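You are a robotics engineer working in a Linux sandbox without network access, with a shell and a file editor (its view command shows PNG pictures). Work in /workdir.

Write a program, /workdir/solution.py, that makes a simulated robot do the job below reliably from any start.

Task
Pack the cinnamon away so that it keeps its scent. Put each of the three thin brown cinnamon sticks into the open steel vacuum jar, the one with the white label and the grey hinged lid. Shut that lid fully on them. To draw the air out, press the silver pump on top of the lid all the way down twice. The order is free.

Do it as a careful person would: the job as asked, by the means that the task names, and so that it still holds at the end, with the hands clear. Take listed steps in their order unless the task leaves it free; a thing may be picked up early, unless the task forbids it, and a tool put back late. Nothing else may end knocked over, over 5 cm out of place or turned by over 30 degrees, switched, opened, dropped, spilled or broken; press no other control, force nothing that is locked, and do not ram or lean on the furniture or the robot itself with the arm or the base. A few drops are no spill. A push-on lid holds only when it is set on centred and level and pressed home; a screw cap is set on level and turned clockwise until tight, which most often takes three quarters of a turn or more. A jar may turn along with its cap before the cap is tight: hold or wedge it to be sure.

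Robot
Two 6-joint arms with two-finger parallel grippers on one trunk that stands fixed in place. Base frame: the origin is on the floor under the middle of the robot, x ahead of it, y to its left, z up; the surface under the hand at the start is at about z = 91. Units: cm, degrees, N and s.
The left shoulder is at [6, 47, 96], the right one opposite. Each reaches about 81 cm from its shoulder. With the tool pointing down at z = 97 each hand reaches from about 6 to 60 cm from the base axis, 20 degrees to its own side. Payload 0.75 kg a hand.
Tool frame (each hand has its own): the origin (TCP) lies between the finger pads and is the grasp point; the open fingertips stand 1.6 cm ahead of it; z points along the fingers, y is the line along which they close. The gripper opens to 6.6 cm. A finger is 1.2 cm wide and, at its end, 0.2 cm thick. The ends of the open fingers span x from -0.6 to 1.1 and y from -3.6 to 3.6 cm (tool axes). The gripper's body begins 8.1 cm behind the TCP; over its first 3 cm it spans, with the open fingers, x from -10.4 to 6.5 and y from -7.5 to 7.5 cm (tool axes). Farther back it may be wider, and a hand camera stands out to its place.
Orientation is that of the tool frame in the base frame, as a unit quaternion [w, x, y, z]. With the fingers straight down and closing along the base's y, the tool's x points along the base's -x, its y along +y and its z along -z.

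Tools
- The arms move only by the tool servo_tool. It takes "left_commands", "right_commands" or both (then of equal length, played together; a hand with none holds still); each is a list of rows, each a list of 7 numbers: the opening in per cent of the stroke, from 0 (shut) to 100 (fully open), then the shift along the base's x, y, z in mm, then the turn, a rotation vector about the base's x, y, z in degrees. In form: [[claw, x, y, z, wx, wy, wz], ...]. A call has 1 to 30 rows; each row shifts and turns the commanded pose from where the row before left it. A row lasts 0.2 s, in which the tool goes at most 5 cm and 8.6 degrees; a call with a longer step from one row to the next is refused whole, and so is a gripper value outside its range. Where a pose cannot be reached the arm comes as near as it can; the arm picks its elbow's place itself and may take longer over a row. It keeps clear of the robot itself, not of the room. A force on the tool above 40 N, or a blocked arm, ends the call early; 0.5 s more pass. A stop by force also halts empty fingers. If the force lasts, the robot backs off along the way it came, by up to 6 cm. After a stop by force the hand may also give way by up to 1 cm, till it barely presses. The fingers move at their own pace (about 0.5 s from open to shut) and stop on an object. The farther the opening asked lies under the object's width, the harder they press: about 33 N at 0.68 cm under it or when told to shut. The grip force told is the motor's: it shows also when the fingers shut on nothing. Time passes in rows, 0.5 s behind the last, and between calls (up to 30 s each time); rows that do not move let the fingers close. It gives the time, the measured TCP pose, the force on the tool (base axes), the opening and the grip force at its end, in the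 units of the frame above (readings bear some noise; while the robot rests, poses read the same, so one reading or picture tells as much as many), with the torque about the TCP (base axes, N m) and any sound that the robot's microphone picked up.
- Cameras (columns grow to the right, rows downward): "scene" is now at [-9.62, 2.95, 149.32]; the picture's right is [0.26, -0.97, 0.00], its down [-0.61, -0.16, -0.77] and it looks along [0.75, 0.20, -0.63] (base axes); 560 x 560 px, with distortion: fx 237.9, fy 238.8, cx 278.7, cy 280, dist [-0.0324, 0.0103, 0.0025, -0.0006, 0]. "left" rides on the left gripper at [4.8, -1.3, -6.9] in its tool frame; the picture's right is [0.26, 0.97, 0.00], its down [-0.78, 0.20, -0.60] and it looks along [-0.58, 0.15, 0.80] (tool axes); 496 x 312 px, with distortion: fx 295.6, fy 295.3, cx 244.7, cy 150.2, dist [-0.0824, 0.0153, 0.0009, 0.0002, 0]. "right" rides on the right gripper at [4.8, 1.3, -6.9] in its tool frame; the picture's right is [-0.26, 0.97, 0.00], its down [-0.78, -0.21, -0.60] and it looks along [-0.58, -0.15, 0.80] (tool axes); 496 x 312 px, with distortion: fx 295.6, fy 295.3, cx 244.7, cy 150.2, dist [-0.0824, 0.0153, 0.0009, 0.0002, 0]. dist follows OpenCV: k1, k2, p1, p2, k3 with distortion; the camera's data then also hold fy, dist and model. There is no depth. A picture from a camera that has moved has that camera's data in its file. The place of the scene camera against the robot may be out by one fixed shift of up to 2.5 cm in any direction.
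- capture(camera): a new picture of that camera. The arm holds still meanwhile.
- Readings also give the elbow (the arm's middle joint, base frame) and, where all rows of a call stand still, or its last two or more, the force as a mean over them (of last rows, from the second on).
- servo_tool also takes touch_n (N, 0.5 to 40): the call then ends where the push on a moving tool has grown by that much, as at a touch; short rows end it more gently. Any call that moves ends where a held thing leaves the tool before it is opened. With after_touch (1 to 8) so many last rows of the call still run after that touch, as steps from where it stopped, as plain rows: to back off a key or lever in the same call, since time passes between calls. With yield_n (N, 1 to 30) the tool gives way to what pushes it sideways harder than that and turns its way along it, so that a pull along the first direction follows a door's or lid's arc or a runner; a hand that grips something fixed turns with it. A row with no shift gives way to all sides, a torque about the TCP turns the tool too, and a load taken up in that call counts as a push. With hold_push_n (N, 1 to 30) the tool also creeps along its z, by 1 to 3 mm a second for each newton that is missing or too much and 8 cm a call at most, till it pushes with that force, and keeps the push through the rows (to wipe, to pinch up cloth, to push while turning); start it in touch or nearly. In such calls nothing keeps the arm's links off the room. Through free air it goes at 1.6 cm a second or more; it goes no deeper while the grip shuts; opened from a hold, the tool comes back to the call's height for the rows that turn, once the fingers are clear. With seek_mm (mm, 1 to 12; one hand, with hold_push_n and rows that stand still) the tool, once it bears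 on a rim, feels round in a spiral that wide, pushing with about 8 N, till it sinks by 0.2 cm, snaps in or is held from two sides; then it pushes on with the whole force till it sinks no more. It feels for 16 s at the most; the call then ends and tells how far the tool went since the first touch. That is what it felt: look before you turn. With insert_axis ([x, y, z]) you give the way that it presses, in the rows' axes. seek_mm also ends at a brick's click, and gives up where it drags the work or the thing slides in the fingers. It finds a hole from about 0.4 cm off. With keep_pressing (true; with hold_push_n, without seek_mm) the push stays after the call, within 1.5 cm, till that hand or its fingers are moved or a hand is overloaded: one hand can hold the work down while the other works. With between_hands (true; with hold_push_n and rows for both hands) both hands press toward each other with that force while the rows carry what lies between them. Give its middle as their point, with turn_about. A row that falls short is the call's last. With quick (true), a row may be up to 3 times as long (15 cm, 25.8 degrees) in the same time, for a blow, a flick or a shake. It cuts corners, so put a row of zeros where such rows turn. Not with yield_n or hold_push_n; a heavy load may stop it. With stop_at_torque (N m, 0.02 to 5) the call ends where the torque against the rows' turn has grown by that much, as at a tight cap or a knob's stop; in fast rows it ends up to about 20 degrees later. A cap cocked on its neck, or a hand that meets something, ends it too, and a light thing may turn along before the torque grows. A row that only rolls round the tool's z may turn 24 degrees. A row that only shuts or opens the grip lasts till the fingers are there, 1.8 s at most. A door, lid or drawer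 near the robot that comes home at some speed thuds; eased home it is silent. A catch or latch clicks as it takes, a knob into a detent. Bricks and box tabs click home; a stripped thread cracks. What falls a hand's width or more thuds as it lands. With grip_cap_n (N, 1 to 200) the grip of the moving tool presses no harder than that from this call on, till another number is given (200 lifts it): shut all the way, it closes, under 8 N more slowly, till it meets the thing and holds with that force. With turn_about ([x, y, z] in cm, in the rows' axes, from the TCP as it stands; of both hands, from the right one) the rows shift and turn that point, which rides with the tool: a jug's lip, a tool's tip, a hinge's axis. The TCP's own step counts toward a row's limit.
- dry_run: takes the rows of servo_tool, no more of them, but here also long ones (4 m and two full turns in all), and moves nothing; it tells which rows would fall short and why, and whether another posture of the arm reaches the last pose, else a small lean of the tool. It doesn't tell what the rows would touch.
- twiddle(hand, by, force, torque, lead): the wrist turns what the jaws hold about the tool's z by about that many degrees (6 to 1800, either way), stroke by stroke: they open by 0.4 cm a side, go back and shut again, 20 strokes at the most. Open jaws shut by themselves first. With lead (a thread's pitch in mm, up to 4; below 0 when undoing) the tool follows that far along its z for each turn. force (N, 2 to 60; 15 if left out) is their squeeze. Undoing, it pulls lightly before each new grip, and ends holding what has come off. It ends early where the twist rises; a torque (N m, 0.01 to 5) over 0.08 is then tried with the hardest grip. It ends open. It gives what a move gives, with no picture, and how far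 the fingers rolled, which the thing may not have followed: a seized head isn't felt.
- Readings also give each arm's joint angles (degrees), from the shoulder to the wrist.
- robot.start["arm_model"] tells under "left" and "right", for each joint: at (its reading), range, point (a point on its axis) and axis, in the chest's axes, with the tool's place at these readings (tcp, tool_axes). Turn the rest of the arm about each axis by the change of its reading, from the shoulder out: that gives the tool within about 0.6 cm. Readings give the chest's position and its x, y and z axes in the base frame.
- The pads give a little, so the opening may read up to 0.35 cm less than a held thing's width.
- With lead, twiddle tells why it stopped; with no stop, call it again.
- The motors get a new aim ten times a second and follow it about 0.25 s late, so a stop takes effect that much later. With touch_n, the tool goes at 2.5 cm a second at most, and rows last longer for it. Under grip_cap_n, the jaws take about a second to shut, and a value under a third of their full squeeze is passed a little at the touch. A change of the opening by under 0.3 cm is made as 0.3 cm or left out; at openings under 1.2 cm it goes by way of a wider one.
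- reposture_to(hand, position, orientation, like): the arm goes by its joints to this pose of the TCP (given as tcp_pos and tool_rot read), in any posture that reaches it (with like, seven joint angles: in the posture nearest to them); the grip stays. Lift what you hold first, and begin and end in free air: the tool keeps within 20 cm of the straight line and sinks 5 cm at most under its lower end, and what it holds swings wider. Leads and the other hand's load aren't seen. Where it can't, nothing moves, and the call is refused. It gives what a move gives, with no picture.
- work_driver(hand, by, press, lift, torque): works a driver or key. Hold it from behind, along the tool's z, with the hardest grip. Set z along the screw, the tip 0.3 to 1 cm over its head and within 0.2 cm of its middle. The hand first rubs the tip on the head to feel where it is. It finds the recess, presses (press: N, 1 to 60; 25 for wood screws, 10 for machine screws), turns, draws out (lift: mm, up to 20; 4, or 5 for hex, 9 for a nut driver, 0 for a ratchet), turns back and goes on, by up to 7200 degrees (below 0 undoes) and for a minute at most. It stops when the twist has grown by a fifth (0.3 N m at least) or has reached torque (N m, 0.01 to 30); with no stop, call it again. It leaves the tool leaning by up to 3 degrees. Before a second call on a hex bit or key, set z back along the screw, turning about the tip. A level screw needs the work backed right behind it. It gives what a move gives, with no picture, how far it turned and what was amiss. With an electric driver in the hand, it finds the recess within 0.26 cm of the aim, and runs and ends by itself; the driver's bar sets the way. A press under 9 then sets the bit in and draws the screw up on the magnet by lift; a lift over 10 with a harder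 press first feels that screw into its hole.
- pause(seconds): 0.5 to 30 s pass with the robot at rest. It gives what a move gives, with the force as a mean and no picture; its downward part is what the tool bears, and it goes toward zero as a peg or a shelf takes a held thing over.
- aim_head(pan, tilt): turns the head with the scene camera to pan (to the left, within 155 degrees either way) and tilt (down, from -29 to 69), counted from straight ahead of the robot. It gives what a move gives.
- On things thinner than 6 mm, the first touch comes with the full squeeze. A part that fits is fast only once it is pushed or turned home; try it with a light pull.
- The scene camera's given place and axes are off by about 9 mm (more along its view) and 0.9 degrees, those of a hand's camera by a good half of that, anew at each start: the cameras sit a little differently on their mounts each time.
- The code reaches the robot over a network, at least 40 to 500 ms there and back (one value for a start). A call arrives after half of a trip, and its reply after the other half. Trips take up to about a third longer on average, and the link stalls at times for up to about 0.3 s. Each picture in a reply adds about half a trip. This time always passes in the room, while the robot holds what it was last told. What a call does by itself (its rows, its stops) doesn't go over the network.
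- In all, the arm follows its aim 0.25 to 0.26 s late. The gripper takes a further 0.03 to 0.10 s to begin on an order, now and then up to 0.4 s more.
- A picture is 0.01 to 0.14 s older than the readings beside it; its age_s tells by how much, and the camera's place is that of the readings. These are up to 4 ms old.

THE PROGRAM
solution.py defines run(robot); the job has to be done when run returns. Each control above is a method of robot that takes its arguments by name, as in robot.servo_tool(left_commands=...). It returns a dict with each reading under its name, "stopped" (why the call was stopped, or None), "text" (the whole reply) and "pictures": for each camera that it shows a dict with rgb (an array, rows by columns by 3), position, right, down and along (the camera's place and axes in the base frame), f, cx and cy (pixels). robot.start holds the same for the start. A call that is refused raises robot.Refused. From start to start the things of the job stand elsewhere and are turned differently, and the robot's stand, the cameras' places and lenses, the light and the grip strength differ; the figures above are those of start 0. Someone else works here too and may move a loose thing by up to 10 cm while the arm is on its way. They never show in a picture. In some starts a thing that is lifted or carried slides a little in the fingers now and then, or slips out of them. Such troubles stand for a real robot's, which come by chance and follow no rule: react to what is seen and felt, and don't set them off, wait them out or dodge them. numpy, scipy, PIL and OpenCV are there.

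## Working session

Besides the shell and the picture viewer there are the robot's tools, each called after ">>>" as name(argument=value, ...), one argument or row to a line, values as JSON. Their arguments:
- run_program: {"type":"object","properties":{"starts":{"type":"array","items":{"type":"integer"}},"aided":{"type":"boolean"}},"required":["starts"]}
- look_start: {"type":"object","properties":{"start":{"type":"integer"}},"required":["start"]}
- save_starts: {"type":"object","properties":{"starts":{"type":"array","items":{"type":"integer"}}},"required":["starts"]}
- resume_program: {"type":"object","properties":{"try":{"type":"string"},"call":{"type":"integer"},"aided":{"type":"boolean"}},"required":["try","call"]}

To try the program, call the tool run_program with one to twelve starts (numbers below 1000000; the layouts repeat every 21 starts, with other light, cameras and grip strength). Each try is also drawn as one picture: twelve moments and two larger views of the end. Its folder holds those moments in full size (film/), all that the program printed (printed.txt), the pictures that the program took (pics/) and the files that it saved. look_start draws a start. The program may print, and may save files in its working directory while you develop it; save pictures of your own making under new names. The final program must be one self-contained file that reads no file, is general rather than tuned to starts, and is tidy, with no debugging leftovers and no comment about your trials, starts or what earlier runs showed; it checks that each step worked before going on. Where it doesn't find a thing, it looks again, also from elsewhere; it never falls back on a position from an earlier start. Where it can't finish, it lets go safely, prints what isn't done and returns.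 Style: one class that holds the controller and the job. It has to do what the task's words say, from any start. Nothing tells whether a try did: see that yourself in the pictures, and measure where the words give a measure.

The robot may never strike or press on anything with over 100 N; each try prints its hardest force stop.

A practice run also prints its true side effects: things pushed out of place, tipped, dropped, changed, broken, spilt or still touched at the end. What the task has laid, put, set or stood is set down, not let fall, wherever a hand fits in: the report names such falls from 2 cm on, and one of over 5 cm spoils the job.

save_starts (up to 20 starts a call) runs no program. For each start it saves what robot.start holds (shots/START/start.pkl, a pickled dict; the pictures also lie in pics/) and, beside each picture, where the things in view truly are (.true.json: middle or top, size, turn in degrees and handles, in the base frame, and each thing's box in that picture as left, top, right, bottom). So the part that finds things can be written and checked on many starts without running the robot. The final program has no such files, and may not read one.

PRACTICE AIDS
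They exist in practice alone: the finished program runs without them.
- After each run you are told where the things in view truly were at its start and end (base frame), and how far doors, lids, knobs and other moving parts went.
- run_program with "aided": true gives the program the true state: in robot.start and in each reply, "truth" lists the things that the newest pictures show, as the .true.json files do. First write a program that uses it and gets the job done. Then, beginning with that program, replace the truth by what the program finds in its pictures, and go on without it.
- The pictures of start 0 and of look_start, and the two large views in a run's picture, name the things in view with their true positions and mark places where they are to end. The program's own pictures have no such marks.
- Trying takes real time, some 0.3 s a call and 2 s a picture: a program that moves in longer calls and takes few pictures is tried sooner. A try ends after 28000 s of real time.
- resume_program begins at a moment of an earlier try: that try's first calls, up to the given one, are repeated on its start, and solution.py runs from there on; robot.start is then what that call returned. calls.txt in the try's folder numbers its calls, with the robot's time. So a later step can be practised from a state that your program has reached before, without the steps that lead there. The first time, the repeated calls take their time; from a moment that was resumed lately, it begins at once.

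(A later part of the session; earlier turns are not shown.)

```bash
cd /workdir; cat dev/p5_job.py
```

```text
    # ------------------------------------------------------------------ keeping track

    def holds_stick(self, hand):
        return 0.3 < self.grip_width(hand) < STICK_WIDTH + 0.3

    def stand_clear(self):
        """Note a stick that has left the fingers, and bring both arms out of the way."""
        for hand, arm in self.arms.items():
            if arm.held is not None and not self.holds_stick(hand):
                arm.held = None
                self.lost_over_jar += length((self.fingertip(hand) - self.jar_foot)[:2]) < JAR_RADIUS + 6
            self.withdraw(hand)

    def survey(self):
        """With both arms out of the way, see how things stand; give the scene picture."""
        self.stand_clear()
        for pan in (None, 0, 25, -25):
            if pan is not None:
                self.reading = self.robot.aim_head(pan=pan, tilt=45)
                self.covariance[SCENE, SCENE] += np.diag(np.square(STATE_SPREAD[SCENE])) / 4
            view = self.look("scene")
            if self.clutter:
                self.measure_lid(view)
            if self.clutter and self.follow_jar(view) or self.search_jar(view):
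                self.measure_lid(view)
                self.map_clutter(view)
                return view
        raise RuntimeError("the jar is nowhere to be seen")

    def check_jar(self, hand=None):
        """Raise an error if the jar has left its place; tell whether the hand's camera saw it."""
        before = self.state[JAR].copy()
        view = self.look("scene")
        if not self.follow_jar(view) and len(self.jar_contour(view)[0]) > 90:
            self.search_jar(view)
            raise RuntimeError("the jar is no longer in its place")
        if length((self.state[JAR] - before) * [1, 1, 0.2]) > 1.5:
            raise RuntimeError("the jar has moved")
        return hand is not None and self.follow_jar(self.look(hand))

    def search_sticks(self):
        """Look with the hands' cameras behind the jar and along the counter."""
        behind = unit((self.jar_foot - self.robot.start["pictures"]["scene"]["position"]) * [1, 1, 0])
        places = [self.jar_foot + 10 * behind + side * np.cross(Z, behind) for side in (-5, 5)]
        places += [np.array([self.counter_edge + 13, y, COUNTER]) for y in (-35, -18, 0, 18, 35)]
        for place in places:
            plans = [self.plan_look(hand, place, 3.0, steep=True) for hand in HANDS]
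            plan = min(plans, key=lambda plan: plan.cost)
            if plan.cost < INFEASIBLE:
                self.withdraw(OTHER[plan.hand])
                self.travel(plan.hand, plan.q[0])
                sticks = self.promising(self.find_sticks(self.look(plan.hand)))
                if sticks:
                    return sticks
        return []

    def attempts_at(self, stick):
        return sum(length((stick - earlier)[:2]) < 1.5 for earlier in self.attempts)

    def promising(self, sticks):
        """The sticks that have been tried least often where they lie; none after three tries."""
        fewest = min([2] + [self.attempts_at(stick) for stick in sticks])
        return [stick for stick in sticks if self.attempts_at(stick) == fewest]

    # ------------------------------------------------------------------ the job
    # Each step looks how things stand, tells whether it is done and else works on.

    def calibrate(self):
        """Let each hand's camera see the jar from two sides."""
        for hand, arm in self.arms.items():
            for _ in range(5):
                if arm.sightings >= 2:
                    break
                if arm.sightings == 0:
                    self.survey()
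                margin = 3.5 if arm.sightings else 7.0
                rolls = ((40, 170), (-170, -40))[arm.looks % 2]
                arm.looks += 1
                plan = self.plan_look(hand, self.jar_foot + 11 * Z, margin, rolls)
                if plan.cost < INFEASIBLE:
                    self.travel(hand, plan.q[0], margin)
                    arm.mounted = arm.mounted or self.calibrate_mount(self.look(hand))
                    arm.sightings += arm.mounted and self.check_jar(hand)
            if arm.sightings < 2:
                raise RuntimeError(f"the {hand} hand's camera doesn't find the jar")
        return True

    def pack_stick(self):
        """Take a stick to the jar unless all of them are in it."""
        view = self.survey()
        self.sticks = self.find_sticks(view)
        hand = next((hand for hand in HANDS if self.arms[hand].held is not None), None)
        if hand is None:
            sticks = self.promising(self.sticks)
            if not sticks and self.packed < STICKS:
                sticks = self.search_sticks()
            if not sticks:
                if self.packed + self.lost_over_jar >= STICKS:
                    return True
                raise RuntimeError("a stick is nowhere to be seen")
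            plan = self.choose_grasp(sticks)
            hand = plan.hand
            self.withdraw(OTHER[hand])
            self.pick(plan)
        plan = self.plan_placing(hand, self.arms[hand].held)
        if plan.cost < INFEASIBLE:
            self.place(plan)
        else:
            self.lay_down(hand)
        return False

    def choose_grasp(self, sticks):
        """The easiest grasp, if possible one from which that hand can go on into the jar."""
        plans = [self.plan_grasp(hand, stick, 0.8 * self.attempts_at(stick)) for stick in sticks for hand in HANDS]
        plans.sort(key=lambda plan: plan.cost)
        direct = (plan for plan in plans if plan.cost < plans[0].cost + 10
                  and self.plan_placing(plan.hand, plan.held).cost < INFEASIBLE)
        plan = next(direct, plans[0])
        self.attempts.append(plan.stick)
        return self.best_plan([plan], "take a stick")

    def pick(self, plan):
        """Hover over a stick, aim anew from the hand's picture, feel for the counter and grip."""
        hand, arm = plan.hand, self.arms[plan.hand]
        for _ in range(3):
            self.grip(hand, plan.opening)
            self.travel(hand, plan.q[0])
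            self.settle(hand, plan.tcp[0], plan.tool[0], 0.6)
            self.check_jar()
            sticks = self.find_sticks(self.look(hand), plan.stick)
            stick = min(sticks, key=lambda seen: length((seen - plan.stick)[:2]), default=None)
            if stick is None or length((stick - plan.stick)[:2]) > 5:
                raise RuntimeError("the stick is no longer in its place")
            twist = (stick[2] - plan.stick[2] + 90) % 180 - 90
            near = length((stick - plan.stick)[:2]) < 1.8 and abs(twist) < 15
            stick[2] = plan.stick[2] + twist
            plan = self.plan_grasp(hand, stick, plan.caution, plan.choice if near else None)
            plan = self.best_plan([plan], "take a stick")
            if near:
                break
        else:
            raise RuntimeError("the stick doesn't stay in its place")
        tool = plan.tool[0]
        self.grip(hand, plan.opening)
        self.glide(hand, plan.tcp[1], tool)
        self.settle(hand, plan.tcp[1], tool)
        self.touch_down(hand, plan.tcp[2], tool)
        arm.held, arm.grasp = plan.held, plan
        self.grip(hand, STICK_WIDTH + 0.4)
        self.grip(hand, 0)
        if not self.holds_stick(hand):
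            arm.held = None
            self.grip(hand, plan.opening)
        self.glide(hand, plan.tcp[0], tool)
        if not self.holds_stick(hand):
            raise RuntimeError("the fingers have missed the stick")

    def touch_down(self, hand, tcp, tool):
        """Lower the fingers onto the counter, and ease off so that they can slide."""
        if not self.press(hand, tcp - 0.3 * Z, tool, 0.5, 0.25, 6):
            raise RuntimeError("the fingers don't reach the counter")
        self.glide(hand, np.r_[tcp[:2], self.pose(hand)[0][2]], tool, touching=True)

    def place(self, plan):
        """Hover over the jar, aim anew from the pictures, reach in and let the stick go."""
        hand, arm = plan.hand, self.arms[plan.hand]
        self.travel(hand, plan.q[0], pace=2.5)
        self.settle(hand, plan.tcp[0], plan.tool[0], 0.6)
        self.check_jar(hand)
        plan = self.best_plan([self.plan_placing(hand, arm.held, plan.choice)], "put a stick into the jar")
        tool = plan.tool[0]
        self.glide(hand, plan.tcp[1], tool)
        self.settle(hand, plan.tcp[1], tool)
        self.glide(hand, plan.tcp[-1], tool, 0.8, touching=True)
        self.check_jar()
        if not self.holds_stick(hand):
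            raise RuntimeError("the stick has slipped out")
        arm.held = None
        self.packed += 1
        self.grip(hand, RELEASE_OPENING)
        self.glide(hand, plan.tcp[0], tool)

    def lay_down(self, hand):
        """Lay the held stick on the counter, where the other hand can take it."""
        plan = self.best_plan([self.plan_laying(hand)], "lay a stick down")
        tool = plan.tool[0]
        self.travel(hand, plan.q[0])
        self.glide(hand, plan.tcp[1], tool)
        self.touch_down(hand, plan.tcp[2], tool)
        self.arms[hand].held = None
        self.grip(hand, GRASP_OPENING)
        self.glide(hand, plan.tcp[0], tool)

    def shut_lid(self):
        """Push the lid down unless it is seen to be shut."""
        self.survey()
        if self.lid_angle < LID_SHUT:
            return True
        plan = self.best_plan([self.plan_shutting(hand) for hand in HANDS], "shut the lid")
        hand = plan.hand
        self.grip(hand, 0)
        self.travel(hand, plan.q[0])
        self.check_jar()
        self.settle(hand, plan.tcp[0], plan.tool[0], 0.3)
        for index in (2, 4, 6):
            self.follow(hand, plan.q[index - 1:index + 1], 1.2)
            self.lid_angle = plan.angles[index]
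        self.follow(hand, plan.q[7], 0.8)
        self.press(hand, plan.tcp[-1] - 0.3 * Z, plan.tool[-1], 0.15, 0.5, 3)
        self.lid_angle = 0.0
        self.loosen_jar(0.5, 3.0)
        self.glide(hand, plan.tcp[-1] - 3.5 * plan.tool[-1][:, 2], plan.tool[-1])
        return False

    def work_pump(self):
        """Press the pump till it stands, and let it rise again, as often as is still due."""
        if not self.shut_lid():
            self.strokes = 0
            return False
        if self.strokes >= PUMP_STROKES:
            return True
        plan = self.best_plan([self.plan_pumping(hand) for hand in HANDS], "press the pump")
        hand = plan.hand
        self.grip(hand, 0)
        self.travel(hand, plan.q[0])
        while self.strokes < PUMP_STROKES:
            self.check_jar()
            plan = self.plan_pumping(hand, plan.choice)
            tool = plan.tool[0]
            self.settle(hand, plan.tcp[0], tool)
            stood = self.press(hand, plan.tcp[2] - 1.2 * Z, tool, 0.6, 0.8, 4)
            depth = plan.tcp[1][2] - self.pose(hand)[0][2]
            self.glide(hand, plan.tcp[0], tool)
            if not stood or abs(depth - PUMP_TRAVEL) > 0.8:
                raise RuntimeError("the pump didn't come to a stand at its bottom")
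            self.strokes += 1
        return False

    def let_go(self):
        """Lay down what is still held and leave both hands clear."""
        self.stand_clear()
        for hand, arm in self.arms.items():
            if arm.held is not None:
                self.lay_down(hand)
                self.withdraw(hand)
        return True

    def persist(self, step, tries):
        """Repeat a step till it tells that it is done, so many times at most."""
        for _ in range(tries):
            try:
                if step():
                    return True
            except (RuntimeError, self.robot.Refused) as trouble:
                print("Setback:", trouble)
        return False

    def work(self):
        steps = [("find the jar", self.calibrate, 3),
                 ("put the three sticks into the jar", self.pack_stick, STICKS + 11),
                 ("shut the lid", self.shut_lid, 5),
                 ("press the pump twice", self.work_pump, 5)]
        for index, (_, step, tries) in enumerate(steps):
            if not self.persist(step, tries):
                print("Not done:", "; ".join(name for name, _, _ in steps[index:]))
                break
        if not self.persist(self.let_go, 3):
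            print("Not done: clear the hands")


def run(robot):
    CinnamonPacker(robot).work()
```

```bash
cd /workdir; cat dev/p3_vision.py
```

```text
    # ------------------------------------------------------------------ cameras

    def look(self, camera):
        return self.make_view(camera, self.robot.capture(camera=camera)["pictures"][camera])

    def make_view(self, camera, picture):
        """A picture with its calibrated camera and a mask of the pixels that the robot leaves free."""
        view = SimpleNamespace(
            camera=camera, rgb=picture["rgb"], dist=picture["dist"], edges={},
            focal=np.array([picture["f"], picture["fy"]]),
            middle=np.array([picture["cx"], picture["cy"]]),
            told_place=np.array(picture["position"]),
            told_axes=turn(turn_vector([picture["right"], picture["down"], picture["along"]])),
            joints=self.read_joints(camera) if camera in HANDS else None)
        view.place, view.axes = self.camera_pose(view, self.state)
        robot = np.zeros(view.rgb.shape[:2], np.uint8)
        for hand in HANDS:
            tcp, tool, elbow = self.forward(hand, self.joints(hand))
            if camera in (hand, "scene"):
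                fingers = self.finger_points(self.grip_width(hand)).reshape(-1, 2, 6, 3)
                for finger in np.moveaxis(fingers[:7 if camera == hand else None], 1, 0):
                    outline = self.project(view, tcp + finger.reshape(-1, 3) @ tool.T)
                    cv2.fillConvexPoly(robot, cv2.convexHull(outline.round().astype(np.int32)), 1)
            if camera != hand:
                for centre, radius in zip(*self.arm_spheres(hand, tcp, tool, elbow)):
                    depth = (centre - view.place) @ view.axes[2]
                    if depth > 8:
                        pixel = self.project(view, centre).round().astype(int).tolist()
                        cv2.circle(robot, pixel, int(view.focal[0] * radius / depth), 1, -1)
        view.free = 1 - cv2.dilate(robot, np.ones((7, 7), np.uint8)).astype(np.float32)
        return view

    def camera_pose(self, view, state):
        """The camera's place and, as rows, its axes under the given calibration."""
        if view.camera == "scene":
            shift, rotation = np.split(state[SCENE], 2)
            return view.told_place + shift, view.told_axes @ turn(rotation).T
        hand = view.camera
        tcp, tool, _ = self.forward(hand, np.array([view.joints, view.joints + state[OFFSETS[hand]]]))
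        change = tool[1] @ tool[0].T
        place = tcp[1] + change @ (view.told_place - tcp[0]) + tool[1] @ self.arms[hand].mount
        return place, view.told_axes @ change.T

    @staticmethod
    def project(view, points):
        local = (points - view.place) @ view.axes.T
        xy = local[..., :2] / np.maximum(local[..., 2:], 0.3)
        k1, k2, p1, p2, _ = view.dist
        r2 = np.minimum(xy[..., :1] ** 2 + xy[..., 1:] ** 2, 2.5)
        skew = np.array([p2, p1])
        stretch = 1 + r2 * (k1 + r2 * k2) + 2 * np.clip(xy @ skew, -0.01, 0.01)[..., None]
        return (xy * stretch + r2 * skew) * view.focal + view.middle

    def edge_match(self, view, blur, points, tangents):
        """How well each contour point lies on an edge of its own direction, from -1 to 1."""
        if not view.edges:
            image = cv2.GaussianBlur(np.log(view.rgb.astype(np.float32) + 20), (0, 0), 0.8)
            gx, gy = cv2.Sobel(image, -1, 1, 0) / 8, cv2.Sobel(image, -1, 0, 1) / 8
            energy = (gx * gx + gy * gy).sum(2)
            view.edges[0] = (np.dstack([(gx * gx - gy * gy).sum(2), 2 * (gx * gy).sum(2)])
                             / (energy + 0.0027 + 2 * np.median(energy))[..., None])
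        if blur not in view.edges:
            view.edges[blur] = cv2.GaussianBlur(view.edges[0].astype(np.float32), (0, 0), blur)
        pixels = self.project(view, points)
        tx, ty = np.moveaxis(unit(self.project(view, points + 0.05 * tangents) - pixels), -1, 0)
        edge = sample(view.edges[blur], pixels)
        return edge[..., 0] * (ty * ty - tx * tx) - edge[..., 1] * 2 * tx * ty

    def calibrate_mount(self, view):
        """Find from the fingers' outlines how the hand's camera sits; tell whether that worked."""
        hand = view.camera
        tcp, tool = self.pose(hand)
        corners = np.array([(1.35, 1.11, -0.76), (0.8, 0.25, 1.57), (0.8, 0, 1.57),
                            (-0.12, 0, 1.57), (-1.47, 0.35, -2.32)]) + Y * self.grip_width(hand) / 2
        fingers = [tcp + corners * [1, sign, 1] @ tool.T for sign in (-1, 1)]
        points, tangents = joined(segment(finger[i], finger[i + 1], count) for finger in fingers
                                  for i, count in ((0, 10), (2, 5), (3, 12)))
        shift = np.zeros(3)
        for blur, step, count in ((4, 0.18, 10), (3, 0.1, 2), (1.5, 0.05, 2), (0.7, 0.025, 2)):
            steps = np.arange(-count, count + 1) * step
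            shifts = shift + grid(steps, steps, 1.3 * steps[::2] if count > 2 else 2 * steps) @ view.axes
            match = self.edge_match(view, blur, points - shifts[:, None], tangents).mean(1)
            shift = shifts[match.argmax()]
        if match.max() < 0.65:
            return False
        self.arms[hand].mount += shift @ tool
        return True

    # ------------------------------------------------------------------ seeing the jar

    def body_contour(self, view):
        """The rim, the foot and the two sides of the jar."""
        toward = (view.place - self.jar_foot)[:2]
        azimuth = np.degrees(np.arctan2(toward[1], toward[0]))
        half = np.degrees(np.arccos(min(1.0, JAR_RADIUS / length(toward))))
        sides = JAR_RADIUS * heading([azimuth - half, azimuth + half])
        return joined([circle(self.jar_mouth, X, Y, JAR_RADIUS, 36),
                       circle(self.jar_mouth, X, Y, JAR_INSIDE, 36),
                       circle(self.jar_foot, X, Y, JAR_RADIUS, 30)]
                      + [segment(self.jar_foot + side, self.jar_mouth + side, 14) for side in sides])

    @staticmethod
    def lid_contour(lid):
        """Both edges of the lid and of the pump's cap."""
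        hinge, (across, side, up) = lid
        return joined(circle(hinge + HINGE_OUT * across + height * up, across, side, radius, count)
                      for height, radius, count in ((0, LID_RADIUS, 40), (LID_TOP, LID_RADIUS, 40),
                                                    (PUMP_UNDERSIDE, PUMP_RADIUS, 20),
                                                    (PUMP_TOP, PUMP_RADIUS, 20)))

    def visible(self, view, contour, lid=None):
        """The part of a contour that neither the jar nor the robot hides."""
        points, tangents = contour
        sight = points[:, None] + unit(view.place - points)[:, None] * np.arange(0.4, 17, 0.35)[:, None]
        seen = np.minimum.reduce(self.jar_distances(sight, lid)).min(1) > -0.08
        seen &= sample(view.free, self.project(view, points)[None])[0] > 0.5
        return points[seen], tangents[seen]

    def jar_mask(self, view):
        """The pixels that the jar and its lid cover."""
        mask = np.zeros(view.free.shape, np.uint8)
        lid = self.lid_contour(self.lid_frame())[0]
        for points in (self.body_contour(view)[0], lid[:80], lid[80:]):
            if ((points - view.place) @ view.axes[2]).max() > 1:
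                outline = self.project(view, points).round().astype(np.int32)
                cv2.fillConvexPoly(mask, cv2.convexHull(outline), 1)
        return cv2.dilate(mask, np.ones((3, 3), np.uint8)).astype(np.float32)

    def jar_contour(self, view, with_lid=True):
        """The contour of the jar that should show in a picture."""
        if with_lid:
            return self.visible(view, joined([self.body_contour(view), self.lid_contour(self.lid_frame())]))
        return self.visible(view, self.body_contour(view), (np.zeros(3), np.eye(3)))

    def lid_match(self, view, yaw, angle):
        """How well a picture suits this direction of the hinge and this opening of the lid."""
        lid = self.lid_frame(angle, yaw)
        points, tangents = self.visible(view, self.lid_contour(lid), lid)
        if len(points) == 0:
            return 0.0
        return self.edge_match(view, 0.7, points[None], tangents).sum() / (len(points) + 25)

    def best_yaw(self, view):
        """The direction of the hinge that suits a picture best, and how well."""
        return max(((yaw, self.lid_match(view, yaw, self.lid_angle)) for yaw in np.arange(0, 360, 4.0)),
                   key=lambda pair: pair[1])

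    def measure_lid(self, view):
        """Take the lid's opening from a picture where that clearly speaks for another one."""
        yaw = self.state[JAR][2]
        match, angle = max((self.lid_match(view, yaw, angle), angle) for angle in np.arange(0, LID_OPEN + 1, 2))
        if match > max(self.lid_match(view, yaw, self.lid_angle) + 0.08, 0.3):
            self.lid_angle = angle

    def search_jar(self, view):
        """Look for the jar all over the counter in a scene picture; tell whether it is there."""
        before = self.state.copy(), self.covariance.copy(), self.lid_angle
        shut = self.lid_angle < 10
        whole = SimpleNamespace(**{**vars(view), "free": np.ones_like(view.free)})
        points, tangents = self.jar_contour(whole, shut)
        points = points - self.jar_foot
        feet = grid(np.arange(24, 62, 0.5), np.arange(-40, 40, 0.5), [COUNTER])
        bearing = ((view.place - feet) @ [1, 1j, 0]) / ((view.place - self.jar_foot) @ [1, 1j, 0])
        facing = transposed(turn(Z, np.angle(bearing, deg=True)))
        match = np.concatenate([
            self.edge_match(view, 1.0, feet[part, None] + points @ facing[part], tangents @ facing[part]).mean(1)
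            for part in np.array_split(np.arange(len(feet)), 8)])
        for _ in range(3):
            foot = feet[match.argmax()]
            match[length(feet - foot) < 4] = -1
            self.state[JAR][:2] = foot[:2]
            self.loosen_jar(3.0, 30.0)
            if self.track_jar(view, shut, 0.2) and not shut:
                self.state[JAR][2] = self.best_yaw(view)[0]
                self.measure_lid(view)
            if self.track_jar(view):
                return True
            self.state, self.covariance, self.lid_angle = before[0].copy(), before[1].copy(), before[2]
        return False

    def follow_jar(self, view):
        """Update the estimate from a picture, allowing for a nudged jar; tell whether it fits."""
        state, covariance, fits = self.state, self.covariance, []
        for distance, angle, handicap in ((0.03, 0.1, 0.0), (1.5, 6.0, 0.05)):
            self.state, self.covariance = state.copy(), covariance.copy()
            self.loosen_jar(distance, angle)
            match = self.track_jar(view)
            if match:
                fits.append((match - handicap, self.state, self.covariance))
        _, self.state, self.covariance = max(fits, key=lambda fit: fit[0], default=(0, state, covariance))
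        view.place, view.axes = self.camera_pose(view, self.state)
        if fits and view.camera == "scene":
            return self.best_yaw(view)[1] < self.lid_match(view, self.state[JAR][2], self.lid_angle) + 0.15
        return bool(fits)

    def loosen_jar(self, distance, angle):
        """Allow for the jar having moved by about this much."""
        self.covariance[JAR, JAR] += np.diag(np.square([distance, distance, angle]))

    def apparent_motion(self, view, state):
        """The shift and turn of the jar that would change the picture as this state does."""
        place, axes = self.camera_pose(view, state)
        back = view.axes.T @ axes
        mouth = view.place + back @ (np.r_[state[JAR][:2], COUNTER + JAR_HEIGHT] - place)
        return np.r_[mouth - self.jar_mouth, turn_vector(back @ turn(Z, (state - self.state)[JAR][2]))]

    def moved_contour(self, points, tangents, motions):
        rotation = transposed(turn(motions[:, 3:]))
        mouth = self.jar_mouth
        return mouth + motions[:, None, :3] + (points - mouth) @ rotation, tangents @ rotation

    def fit_motion(self, view, points, tangents, spread):
        """The motion of the jar, of about this covariance, that lays its contour on the edges."""
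        precision = np.linalg.inv(spread)
        pixel = length(self.jar_mouth - view.place) / view.focal[0]
        blurs = (1.5, 1.0, 0.7) if view.camera == "scene" else (3.5, 1.8, 0.8)

        def score(motions, blur):
            match = self.edge_match(view, blur, *self.moved_contour(points, tangents, motions))
            return match.mean(1) - 0.003 * ((motions @ precision) * motions).sum(1)

        shift = np.c_[view.axes, np.zeros((3, 3))]
        sigma = np.sqrt(np.diag(shift @ spread @ shift.T))
        steps = 1.2 * blurs[0] * pixel * np.array([1, 1, 5])
        counts = np.minimum(np.ceil(3 * sigma / steps), [20, 20, 2])
        shifts = grid(*[np.arange(-n, n + 1) for n in counts]) * steps
        motions = shifts @ np.linalg.solve(shift @ spread @ shift.T, shift @ spread)
        scores = np.concatenate([score(part, blurs[0])
                                 for part in np.array_split(motions, len(motions) // 1500 + 1)])
        information = self.contour_information(view, points, tangents, np.zeros(6)) / len(points)
        for blur in blurs:
            for scale in (1.0, 0.7, 0.5, 0.35):
                best = motions[np.argsort(-scores)[:12]]
                scatter = np.linalg.inv(information / (scale * blur) ** 2 + precision / scale ** 2)
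                noise = self.random.normal(size=(14, len(best), 6)) @ np.linalg.cholesky(scatter).T
                motions = np.vstack([best, best.mean(0), (best + 0.7 * noise).reshape(-1, 6)])
                scores = score(motions, blur)
        return motions[np.argsort(-scores)[:6]].mean(0)

    def contour_information(self, view, points, tangents, motion):
        """The information on the jar's motion in contour points that are each good to a pixel."""
        motions = motion + np.vstack([np.zeros(6), 0.01 * np.eye(6)])
        points, tangents = self.moved_contour(points, tangents, motions)
        pixels = self.project(view, points)
        along = unit(self.project(view, points[0] + 0.05 * tangents[0]) - pixels[0])
        slopes = ((pixels[1:] - pixels[0]) * along[:, ::-1] * [1, -1]).sum(-1) / 0.01
        return slopes @ slopes.T

    def track_jar(self, view, with_lid=True, least=0.36):
        """Fit the jar near where it is expected and update the estimate; give the match, or 0."""
        view.place, view.axes = self.camera_pose(view, self.state)
        points, tangents = self.jar_contour(view, with_lid)
        if len(points) < 40:
            return 0.0
        slopes = np.array([self.apparent_motion(view, self.state + 0.01 * step)
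                           for step in np.eye(len(self.state))]).T / 0.01
        play = [0.08] * 3 + [0.2] * 3 if view.camera == "scene" else [0.25] * 3 + [0.5] * 3
        spread = slopes @ self.covariance @ slopes.T + np.diag(np.square(play))
        motion = self.fit_motion(view, points, tangents, spread)
        moved = self.moved_contour(points, tangents, motion[None])
        match = self.edge_match(view, 0.7, *moved)[0]
        seen = sample(view.free, self.project(view, moved[0]))[0] > 0.5
        quality = match[seen].sum() / (seen.sum() + 15)
        if quality < least:
            return 0.0
        good = seen & (match > 0.3)
        information = self.contour_information(view, points[good], tangents[good], motion) / 3.0 ** 2
        gain = self.covariance @ slopes.T @ np.linalg.inv(
            spread + np.linalg.inv(information + 1e-4 * np.eye(6)))
        self.state += gain @ motion
        self.covariance -= gain @ slopes @ self.covariance
        self.covariance = (self.covariance + self.covariance.T) / 2
        view.place, view.axes = self.camera_pose(view, self.state)
        return quality

    # ------------------------------------------------------------------ seeing the counter

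    def counter_colours(self, view):
        """Pictures of the redness against the wood, of what looks like wood, of what isn't hidden.

        Redness goes by the hue, which glare leaves alone, and by ratios, which shade leaves alone.
        """
        rgb = cv2.GaussianBlur(view.rgb.astype(np.float32), (0, 0), 0.7)
        image = np.dstack([np.log(rgb + 6), rgb @ [1, -2, 1] / (np.abs(rgb @ [1, 0, -1]) + 25)])
        shown = view.free * (1 - self.jar_mask(view))
        pixels = self.project(view, grid(np.arange(32, 52, 0.5), np.arange(-45, 45, 0.5), [COUNTER]))
        colours = sample(image * shown[..., None], pixels[None])[0]
        colours = colours[colours[:, 0] - colours[:, 1] > 0.28]
        image -= np.median(colours, 0) if len(colours) else (4.8, 4.3, 3.7, 0.1)
        red, green, blue, hue = np.moveaxis(image.astype(np.float32), -1, 0)
        wooden = (red - green > -0.2) & (green > -0.85)
        return 0.9 * hue + 0.5 * red - 0.65 * green + 0.15 * blue, wooden.astype(np.float32), shown

    def stick_match(self, view, colours, poses):
        """How much each of these poses (x, y, direction) looks like a stick, up to 1."""
        lengthwise = np.linspace(-0.47, 0.47, 14) * STICK_LENGTH
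        pattern = np.vstack([grid([-0.35, 0, 0.35, -1.4, 1.4], lengthwise),
                             grid([-0.2, 0.2], np.array([-0.7, -0.59, 0.59, 0.7]) * STICK_LENGTH)])
        body, flanks, ends = slice(0, 42), slice(42, 70), slice(70, None)
        points = (np.c_[poses[:, :2], np.full(len(poses), COUNTER + STICK_HEIGHT / 2)][:, None]
                  + pattern[:, :1] * heading(poses[:, 2:] + 90) + pattern[:, 1:] * heading(poses[:, 2:]))
        pixels = self.project(view, points)
        redness, wooden, shown = (sample(image, pixels) for image in colours)
        wood = (shown * wooden)[:, flanks].reshape(-1, 2, 14)
        ground = ((redness[:, flanks].reshape(-1, 2, 14) * wood).sum(2) / (wood.sum(2) + 1)).max(1)
        brown = shown * np.clip((redness - np.maximum(ground, 0)[:, None]) / 0.06 - 1, -1, 1)
        return (brown[:, body].mean(1) - 0.4 * np.maximum(brown[:, ends], 0).mean(1)
                - 0.8 * (shown * (1 - wooden))[:, flanks].mean(1))

    def find_sticks(self, view, near=None, least=0.55):
        """The poses of the sticks that a picture shows on the counter, each with its match.

        They must lie amid wood, unless one is sought near a known pose.
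        """
        colours = self.counter_colours(view)
        cells = grid(np.arange(24, 62, 0.35), np.arange(-55, 55, 0.35), [COUNTER + STICK_HEIGHT / 2])
        if near is not None:
            cells = cells[length(cells[:, :2] - near[:2]) < 4]
            colours[1].fill(1)
        pixels = self.project(view, cells).reshape(-1, 1, 2)
        amid_wood = cv2.GaussianBlur(colours[1], (0, 0), 5) > 0.4
        redness = sample(colours[0] * colours[2] * amid_wood, pixels)[:, 0]
        redness *= length(cells - view.place) < (120 if view.camera == "scene" else 50)
        poses = grid(np.argsort(-redness)[:1200], np.arange(0, 180, 10))
        poses = np.c_[cells[poses[:, 0].astype(int), :2], poses[:, 1]]
        match = self.stick_match(view, colours, poses)
        sticks = []
        for _ in range(STICKS + 2):
            pose = poses[match.argmax()]
            for step in (0.2, 0.07):
                steps = np.arange(-4, 5) * step
                trials = pose + grid(steps, steps, 12 * steps)
                scores = self.stick_match(view, colours, trials)
                pose = trials[scores > scores.max() - 0.02].mean(0)
            offset = np.c_[poses[:, :2] - pose[:2], np.zeros(len(poses))] @ turn(Z, pose[2])
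            match[(np.abs(offset[:, 0]) < 5.0) & (np.abs(offset[:, 1]) < 1.4)] = -9
            if scores.max() > least:
                sticks.append(np.r_[pose, scores.max()])
        return sticks

    def map_clutter(self, view):
        """Find the counter's front edge and map what else stands on it."""
        _, wooden, shown = self.counter_colours(view)
        pixels = self.project(view, grid(MAP_X, MAP_Y, [COUNTER]).reshape(len(MAP_X), -1, 3))
        hidden = sample(cv2.erode(shown, np.ones((7, 7), np.uint8)), pixels) < 0.5
        nearest = ndimage.distance_transform_edt(hidden, return_distances=False, return_indices=True)
        wood = (sample(wooden, pixels) > 0.5)[tuple(nearest)]
        self.counter_edge = MAP_X[np.argmax(wood.mean(1) > 0.6)]
        depth = MAP_X[:, None] - self.counter_edge
        things = ndimage.binary_opening(~wood & (depth > 3), np.ones((5, 5)))
        appliances = things & (depth > WORKING_DEPTH)
        handles = (appliances & (depth < WORKING_DEPTH + 14)).any(0) & (depth > WORKING_DEPTH)
        for layer, taken in ((LOW_THINGS, things), (APPLIANCES, appliances), (HANDLES, handles)):
            taken[-1] = True
            self.clutter[layer] = MAP_STEP * (ndimage.distance_transform_edt(~taken)
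                                              - ndimage.distance_transform_edt(taken))
```

```bash
cd /workdir; cat dev/devlog.py dev/sim.py dev/lg.sh dev/t_grasp.py dev/exp_grasp.py; ls runs | tail -20
```

```text
# ===== dev only =====
import threading as _th, os as _os, time as _tm, traceback as _tb, pickle as _pk
np.set_printoptions(suppress=True, precision=2, linewidth=220)
WATCH_S = 2400
_LOG = []
_DEPTH = [0]
_VIEWS = []
_SEEN = set()
def _log(*a):
    with open('log.txt', 'a') as f: f.write('  ' * _DEPTH[0] + ' '.join(str(x) for x in a) + '\n')
def _fmt(x):
    if isinstance(x, SimpleNamespace):
        if hasattr(x, 'cost'): return f'<{x.hand} cost {x.cost:.1f} {x.choice.round(1)}>'
        return f'<{x.camera}#{getattr(x, "n", "")}>'
    if isinstance(x, np.ndarray): return str(x.round(2)) if x.size <= 6 else f'arr{x.shape}'
    if isinstance(x, (list, tuple)): return '[' + ' '.join(_fmt(y) for y in x) + ']'
    if isinstance(x, (float, np.floating)): return f'{x:.2f}'
    return str(x)
def _wrap(name, enter=False, extra=None):
    f = getattr(CinnamonPacker, name)
    def g(self, *a, **k):
        if enter: _log(f'> {name}', *map(_fmt, a), 't=%.0f' % self.reading['t'])
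        _DEPTH[0] += enter
        try: r = f(self, *a, **k)
        except RuntimeError as e:
            _DEPTH[0] -= enter; _log(f'! {name}: {e}'); raise
        _DEPTH[0] -= enter
        if not enter or r is not None or extra: _log('<' * enter + name, *([] if enter else map(_fmt, a[:2])), '->', _fmt(r), extra(self, r, *a) if extra else '')
        return r
    setattr(CinnamonPacker, name, g)
def _st(self, r, hand, wp, *a):
    tcp, tool, _ = self.forward(hand, np.atleast_2d(wp)[-1]); tip = self.fingertip(hand)
    return f"tip {tip} err {tip - tcp - tool @ FINGERTIP} F {self.reading[hand + '_wrist_force']} w {self.grip_width(hand)} t {self.reading['t']}"
for _n in ('calibrate', 'pack_stick', 'pick', 'place', 'shut_lid', 'work_pump', 'search_sticks', 'lay_down', 'survey', 'check_jar', 'press', 'travel'): _wrap(_n, True)
for _n in ('find_sticks', 'plan_grasp', 'plan_placing', 'plan_laying', 'plan_shutting', 'plan_pumping', 'plan_look', 'track_jar', 'calibrate_mount'): _wrap(_n)
_wrap('follow', False, _st)
_wrap('grip', False, lambda s, r, h, o: s.grip_width(h))
_wrap('measure_lid', False, lambda s, r, v: s.lid_angle)
for _n in ('follow_jar', 'search_jar'): _wrap(_n, False, lambda s, r, v: f'jar {s.state[JAR]} cam {s.state[:6]} L {s.state[6:12]} R {s.state[12:18]}')
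_look0 = CinnamonPacker.look
def _look(self, camera):
    reply = self.robot.capture(camera=camera)
    v = self.make_view(camera, reply['pictures'][camera]); v.n = len(_VIEWS)
    _VIEWS.append(dict(cam=camera, pic={k: x for k, x in reply['pictures'][camera].items() if k != 'rgb'}, truth=reply.get('truth'),
                       reading={k: x for k, x in self.reading.items() if k not in ('pictures', 'truth', 'text', 'arm_model')},
                       state=self.state.copy(), cov=self.covariance.copy(), lid=self.lid_angle,
                       mount={h: self.arms[h].mount.copy() for h in HANDS}, held={h: self.arms[h].held for h in HANDS}))
    for t in reply.get('truth') or []:
        key = (t['name'], *np.round(t.get('centre', t.get('top', [0, 0, 0])), 0).tolist(), round(t.get('yaw', 0) / 4))
        if camera == 'scene' and key not in _SEEN and ('jar' in t['name'] or 'cinnamon' in t['name']):
            _SEEN.add(key); _log('TRUE', t['name'], t.get('centre', t.get('top')), round((t.get('yaw', 0) + 90) % 360, 1))
    return v
CinnamonPacker.look = _look
_servo0 = CinnamonPacker.servo
def _servo(self, hand, steps):
    try: _servo0(self, hand, steps)
    finally:
        for l in self.reading.get('text', '').split('\n'):
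            if ('heard' in l or 'stop' in l.lower()) and 'so far' not in l: _log('TEXT', l[:300])
CinnamonPacker.servo = _servo
def run(robot):
    def dog():
        t0 = _tm.time()
        while _tm.time() - t0 < WATCH_S: _tm.sleep(5)
        print('WATCHDOG', flush=True); _os._exit(3)
    _th.Thread(target=dog, daemon=True).start()
    c = CinnamonPacker(robot)
    try: c.work()
    finally:
        _pk.dump(_VIEWS, open('views.pkl', 'wb')); print('end: packed', c.packed, 'strokes', c.strokes, 't', c.reading['t'], 'pics', len(_VIEWS))
"""Offline kinematic stand-in: deadband joints, true offsets, mocked vision. Tests logic and termination."""
import sys,os,time,signal; sys.path.insert(0,'/workdir/dev')
from data import *
from types import SimpleNamespace as NS
import types
S=types.ModuleType('S'); exec(open('/workdir/dev/cur.py').read(),S.__dict__)
import copy
Real=S.CinnamonPacker
class Fake:
    Refused=KeyError
    def __init__(s,n,move=0):
        s.start=pickle.load(open(f'/workdir/shots/{n%21}/start.pkl','rb')); s.rng=np.random.default_rng(n); tr=truth(n)
        s.w=Real(s); v=s.w.make_view('scene',s.start['pictures']['scene']); s.w.search_jar(v); s.w.map_clutter(v)
        s.w.state[:]=0; s.w.state[18:]=tr['jar'][:3]; s.sticks=[x.copy() for x in tr['sticks']]
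        if move:
            for _ in range(200):
                j=tr['jar'][:3]+np.r_[s.rng.uniform(-7,7,2),s.rng.uniform(-180,180)]
                if s.w.counter_edge+6.5<j[0]<s.w.counter_edge+13.5 and s.w.clutter_distance(np.r_[j[:2],91.],S.LOW_THINGS)>-1e9 and abs(j[1])<14: s.w.state[18:]=j; break
            for i in range(3):
                for _ in range(500):
                    x=tr['sticks'][i]+np.r_[s.rng.uniform(-7,7,2),s.rng.uniform(0,180)]; P=np.r_[x[:2],91.4]+np.linspace(-3.5,3.5,7)[:,None]*S.heading(x[2])
                    if P[:,0].min()>s.w.counter_edge+1.5 and np.linalg.norm(P[:,:2]-s.w.state[18:20],axis=1).min()>7.2 and s.w.clutter_distance(P,S.LOW_THINGS).min()>1.5 and x[0]<s.w.counter_edge+19.5: s.sticks[i]=x; break
        s.q={h:s.w.read_joints(h) for h in S.HANDS}; s.cmd={h:list(s.w.forward(h,s.q[h])[:2]) for h in S.HANDS}
        s.r={k:v for k,v in s.start.items() if k!='pictures'}; s.held=None; s.inside=0; s.minc=9; s.k=s.rng.uniform(.8,1.2,6); s.calls=0; s.low=0
    def capture(s,camera): return s.start
    def aim_head(s,**k): return dict(s.r)
    def pause(s,**k): return dict(s.r)
    def servo_tool(s,**k):
        w=s.w; s.calls+=1; s.r['stopped']=None
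        for h in S.HANDS:
            rows=k.get(h+'_commands',[]); assert len(rows)<=30
            for row in rows:
                assert np.linalg.norm(row[1:4])<=50 and np.linalg.norm(row[4:])<=8.6 and 0<=row[0]<=100,row
                s.cmd[h]=[s.cmd[h][0]+np.array(row[1:4])/10,S.turn(np.array(row[4:]))@s.cmd[h][1]]
                qc=w.inverse(h,*s.cmd[h])[0]; a=w.joint_lead(h,qc,np.ones(6)); b=w.joint_lead(h,qc,-np.ones(6))
                mid=-(a+b)/2; f=(a-b)/1.6*s.k; q=np.clip(s.q[h],qc+mid-f,qc+mid+f)
                tcp,tool,_=w.forward(h,q); tip=tcp+tool@S.FINGERTIP; rad=np.linalg.norm(tip[:2]-w.state[18:20]); op=row[0]*.066
                floor=91.1
                if op==0 and s.held is None:
                    rel=tip-w.lid_frame()[0]; e=S.heading(w.state[20]); ang=np.degrees(np.arctan2(rel[2],-rel@e))-9.7
                    if np.linalg.norm(rel)<12 and abs(ang-w.lid_angle)<12: w.lid_angle=max(0,min(w.lid_angle,ang))
                    if w.lid_angle<3 and rad<5.7: floor=107.2 if rad<2 else 105.9
                if tip[2]<floor and tip[2]>floor-6: q=w.inverse(h,tcp+(floor-tip[2])*S.Z,tool)[0]
                s.q[h]=q; s.r['t']+=.2
                if op==0 and s.held is None and s.r[h+'_grip_width']>0 and tip[2]<91.6:
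                    for i,x in enumerate(s.sticks):
                        if np.linalg.norm(x[:2]-tip[:2])<2.6: s.held=h; s.sticks.pop(i); break
                if op>1 and s.held==h:
                    s.held=None
                    if rad<4 : s.inside+=1
                    else: s.sticks.append(np.r_[tip[:2],np.degrees(np.arctan2(tool[1,1],tool[0,1]))+90])
                s.r[h+'_grip_width']=max(op,.67 if s.held==h else 0)
                if op>0 or s.held: s.minc=min(s.minc,float(np.min(np.minimum.reduce(w.jar_distances(w.arm_shape(h,q,op)[0]))-w.arm_shape(h,q,op)[1])))
            s.r[h+'_joint angles']=np.insert(s.q[h],2,0).round(1)
        s.r['t']+=.7; return dict(s.r)
class Mock(Real):
    def look(c,cam): return NS(camera=cam)
    def make_view(c,cam,p): return NS(camera=cam)
    def calibrate_mount(c,v): return True
    def follow_jar(c,v): c.state[18:]=c.robot.w.state[18:]; return True
    search_jar=follow_jar
    def measure_lid(c,v): c.lid_angle=round(c.robot.w.lid_angle)
    def measure_held(c,*a): pass
    def map_clutter(c,v): c.clutter=c.robot.w.clutter; c.counter_edge=c.robot.w.counter_edge
    def find_sticks(c,v,near=None): return [np.r_[x,1.] for x in c.robot.sticks]
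S.CinnamonPacker=Mock
if __name__=='__main__':
    if len(sys.argv)>4:
        os.makedirs('/tmp/sim',exist_ok=True); os.chdir('/tmp/sim'); open('log.txt','w')
        src=open('/workdir/dev/devlog.py').read().replace('CinnamonPacker.look = _look',''); exec(src,S.__dict__)
    for n in range(int(sys.argv[1]),int(sys.argv[2])):
        signal.alarm(200); t=time.time(); f=Fake(n,int(sys.argv[3])); c=Mock(f); c.work()
        print(n,'inside',f.inside,'lid %.1f'%f.w.lid_angle,'strokes',c.strokes,'minc %.2f'%f.minc,'t %.0f'%f.r['t'],'calls',f.calls,'cpu %.0f'%(time.time()-t),*([] if f.inside==3 and c.strokes==2 else [f.w.state[18:].round(1),np.round(f.sticks,1).tolist()]),flush=True)
#!/bin/bash
grep -v -e track_jar -e "grip .* 6.60" -e "check_jar" -e "survey" -e measure_lid -e "^ \[" "$1" | sed -e 's/ cam \[.*//' -e 's/ -> None//' | cut -c1-${2:-180}
import sys; A=sys.argv; sys.argv=['x']; exec(open('/workdir/dev/sim.py').read().split("if __name__")[0])
np.set_printoptions(suppress=True, precision=0, linewidth=200)
for n in range(int(A[1]),int(A[2])):
    f=Fake(n,0); c=f.w; out=[]
    for x in f.sticks:
        ps=[c.plan_grasp(h,np.r_[x,1],0) for h in S.HANDS]; p=min(ps,key=lambda p:p.cost)
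        P,r=c.arm_shape(p.hand,p.q,p.opening); hd=(c.clutter_distance(P,S.HANDLES)-r).min(); jd=(np.minimum.reduce(c.jar_distances(P))-r).min()
        pc=c.plan_placing(p.hand,p.held).cost
        if p.cost>1.5 or pc>5: out.append(f'{x[:2]} {p.hand[0]} {p.cost:.1f} {p.choice[:4]} h{hd:.1f} j{jd:.1f} place {pc:.1f}')
    print(n,' | '.join(out),flush=True)

TRIALS=[(0,0,30),(25,0,45),(-35,0,35),(0,20,0),(-25,-20,-26),(-25,-20,26),(-25,-14,-35),(-38,-13,-24),(0,-24,0),(-25,-10,-45),(-35,-16,0),(20,16,30)]
def _work(self):
    self.calibrate(); sticks=self.find_sticks(self.survey())
    def room(s):
        p=np.r_[s[:2],91.]
        return min(self.clutter_distance(p,LOW_THINGS),self.jar_distances(p)[0]-4,s[0]-self.counter_edge,*(length((s-o)[:2])-3 for o in sticks if o is not s))
    stick=max(sticks,key=room); hand='left' if stick[1]>0 else 'right'; opt=self.optimise; print('stick',stick,room(stick))
    for tr in TRIALS:
        try:
            best=None
            for sg in ((1,1,1),(-1,1,-1),(1,-1,-1),(-1,-1,1)):
                b=[(v*k-.01,v*k+.01) for v,k in zip(tr,sg)]+[(-.3,.3),(0,1)]
                self.optimise=lambda h,p,c,bounds,start=None,b=b: opt(h,p,c,b if len(bounds)==5 else bounds,start)
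                plan=self.plan_grasp(hand,stick,0)
                if best is None or plan.cost<best[0].cost: best=plan,self.optimise
            plan,self.optimise=best
            if plan.cost>=100: print(tr,'infeasible'); continue
            try: self.pick(plan); ok=True
            except RuntimeError as e: ok=str(e)
            w=self.grip_width(hand); T=[t for t in self.robot.capture(camera=hand)['truth'] if 'cinn' in t['name']]
            tcp,tool=self.pose(hand); t=min(T,key=lambda t:length(np.array(t['centre'])-tcp)); arm=self.arms[hand]
            print(plan.choice[:3].round(),ok,'w',w,'in tool',(np.array(t['centre'])-tcp)@tool,'plan',plan.held.mean(0),'yaw err %.0f'%((t['yaw']+90-plan.stick[2]-plan.choice[2]+90)%180-90))
            if arm.held is not None:
                g=arm.grasp; self.glide(hand,g.tcp[1],g.tool[0]); self.touch_down(hand,g.tcp[2],g.tool[0]); arm.held=None; self.grip(hand,3.0); self.glide(hand,g.tcp[0],g.tool[0])
            T=[t for t in self.robot.capture(camera=hand)['truth'] if 'cinn' in t['name']]; t=min(T,key=lambda t:length(np.array(t['centre'])[:2]-stick[:2]))
            stick=np.r_[t['centre'][:2],t['yaw']+90,1]
        except RuntimeError as e: print(tr,'ERR',e)
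CinnamonPacker.work=_work
011_start37
011_start38
011_start39
011_start40
012_start25
012_start28
012_start29
012_start36
013_start42
013_start43
013_start46
013_start47
013_start50
013_start52
013_start54
013_start59
013_start60
013_start61
013_start62
013_start67
```

```bash
cd /workdir; for s in 46 50 67; do echo == $s; dev/lg.sh runs/013_start$s/log.txt 200 | grep -n -B14 -A3 "missed" | head -40; done
```

```text
== 46
137-      follow_jar <scene#25> -> True jar [36.64  1.55 14.94]
138-    find_sticks <left#26> [44.5  13.51 47.63  0.97] -> [[44.84 13.7  50.63  0.95]] 
139-    plan_grasp left [44.84 13.7  50.63  0.95] -> <left cost 9.9 [-26.3  -4.  -52.    1.    0.4]> 
140-    grip left 6.41 6.6
141-    follow left arr(3, 6) tip [44.7  14.57 92.95] err [-0.04 -0.04 -0.02] F [1.0, -1.7, 6.4] w 6.6 t 135.8
142-    > press left [45.18 14.58 92.45] arr(3, 3) 0.50 0.25 6 t=136
143-      follow left arr(3, 6) tip [45.59 14.58 91.53] err [-0.03  0.11  0.65] F [-14.8, 11.5, 7.5] w 6.6 t 137.6
144-      follow left [[ 45.54  20.02  93.72 -21.41  46.3   57.27]] tip [45.64 14.53 91.48] err [0.02 0.07 0.85] F [-2.8, -3.3, 20.0] w 6.6 t 138.8
145-    <press -> True 
146-    follow left [[ 45.54  19.4   92.95 -20.94  47.6   56.58]] tip [45.8  14.38 92.04] err [ 0.18 -0.09  0.56] F [-4.2, 4.6, -6.0] w 6.6 t 140.3
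147-    grip left 1.50 1.5
148-    grip left 0 0.0
149-    grip left 6.41 6.42
150-    follow left arr(4, 6) tip [43.72 14.82 94.37] err [-0.13  0.07 -0.39] F [8.0, -7.6, -4.1] w 6.42 t 145.7
151:  ! pick: the fingers have missed the stick
152:! pack_stick: the fingers have missed the stick
153-> pack_stick t=146
154-    > travel left [ -0.56 -19.16  90.69  -0.41 111.05   1.31] t=146
155-      follow left arr(2, 6) tip [ 29.4   47.15 114.62] err [ 0.4  -0.21  0.34] F [1.4, 0.6, -7.7] w 6.42 t 149.5
== 50
135-      follow_jar <scene#25> -> True jar [ 39.06 -10.03  53.33]
136-    find_sticks <left#26> [46.06  4.   21.69  1.  ] -> [[45.85  4.01 25.23  0.8 ]] 
137-    plan_grasp left [45.85  4.01 25.23  0.8 ] -> <left cost 3.7 [ 36.4   1.5 -35.6   0.5   0.5]> 
138-    grip left 4.55 4.58
139-    follow left arr(3, 6) tip [44.16  4.05 92.69] err [-0.22  0.05 -0.13] F [-1.3, 1.3, 4.7] w 4.58 t 163.7
140-    > press left [44.38  3.99 92.02] arr(3, 3) 0.50 0.25 6 t=164
141-      follow left arr(3, 6) tip [45.7   3.56 91.24] err [ 0.15 -0.19  0.33] F [-8.8, 11.3, 2.6] w 4.58 t 165.8
142-      follow left [[  56.49   30.94   80.2   -34.75   46.5  -114.08]] tip [45.92  3.48 91.24] err [ 0.37 -0.26  0.58] F [3.1, -7.6, 10.3] w 4.58 t 167.0
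143-    <press -> True 
144-    follow left [[  56.49   30.54   79.75  -34.3    47.2  -114.74]] tip [45.8   3.68 91.37] err [ 0.26 -0.07  0.15] F [2.7, -6.9, -5.2] w 4.58 t 168.8
145-    grip left 1.50 1.49
146-    grip left 0 0.0
147-    grip left 4.55 4.54
148-    follow left arr(4, 6) tip [43.45  4.29 94.46] err [0.23 0.03 0.03] F [9.6, -14.5, -2.3] w 4.54 t 175.5
149:  ! pick: the fingers have missed the stick
150:! pack_stick: the fingers have missed the stick
151-> pack_stick t=176
152-    > travel left [ -0.57 -19.09  90.7    0.89 109.36  -0.78] t=176
153-      follow left arr(2, 6) tip [ 29.93  47.45 113.96] err [ 0.29  0.5  -0.26] F [1.1, -0.4, -7.1] w 4.54 t 182.5
== 67
136-      follow_jar <scene#25> -> True jar [36.36  1.73 15.48]
137-    find_sticks <left#26> [44.07 13.63 47.26  0.99] -> [[44.43 13.8  49.29  1.  ]] 
138-    plan_grasp left [44.43 13.8  49.29  1.  ] -> <left cost 9.8 [-25.9  -4.  -52.    1.    0.5]> 
139-    grip left 6.41 6.61
140-    follow left arr(3, 6) tip [44.27 14.76 92.86] err [-0.08  0.04 -0.11] F [-7.0, 5.9, 2.3] w 6.61 t 126.2
141-    > press left [44.8  14.68 92.45] arr(3, 3) 0.50 0.25 6 t=126
142-      follow left arr(3, 6) tip [45.08 14.61 91.43] err [-0.14  0.06  0.55] F [-15.0, 10.7, 10.7] w 6.61 t 127.8
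143-      follow left [[ 45.47  19.28  94.71 -20.42  45.84  55.38]] tip [45.22 14.58 91.4 ] err [0.   0.03 0.77] F [-5.1, -0.2, 20.0] w 6.61 t 128.8
144-    <press -> True 
145-    follow left [[ 45.47  18.71  94.02 -20.01  47.03  54.78]] tip [45.23 14.48 91.66] err [ 0.01 -0.07  0.26] F [-1.4, -0.6, -6.6] w 6.61 t 130.3
146-    grip left 1.50 1.5
147-    grip left 0 0.0
148-    grip left 6.41 6.37
149-    follow left arr(4, 6) tip [43.37 14.81 94.46] err [-0.12 -0.07 -0.31] F [9.2, -10.3, -3.8] w 6.37 t 135.0
150:  ! pick: the fingers have missed the stick
151:! pack_stick: the fingers have missed the stick
152-> pack_stick t=135
153-    > travel left [ -0.64 -19.33  90.69   0.02 111.31   2.02] t=135
154-      follow left arr(2, 6) tip [ 29.17  47.18 114.84] err [ 0.3  -0.04  0.51] F [2.0, -0.8, -8.3] w 6.37 t 138.7
```

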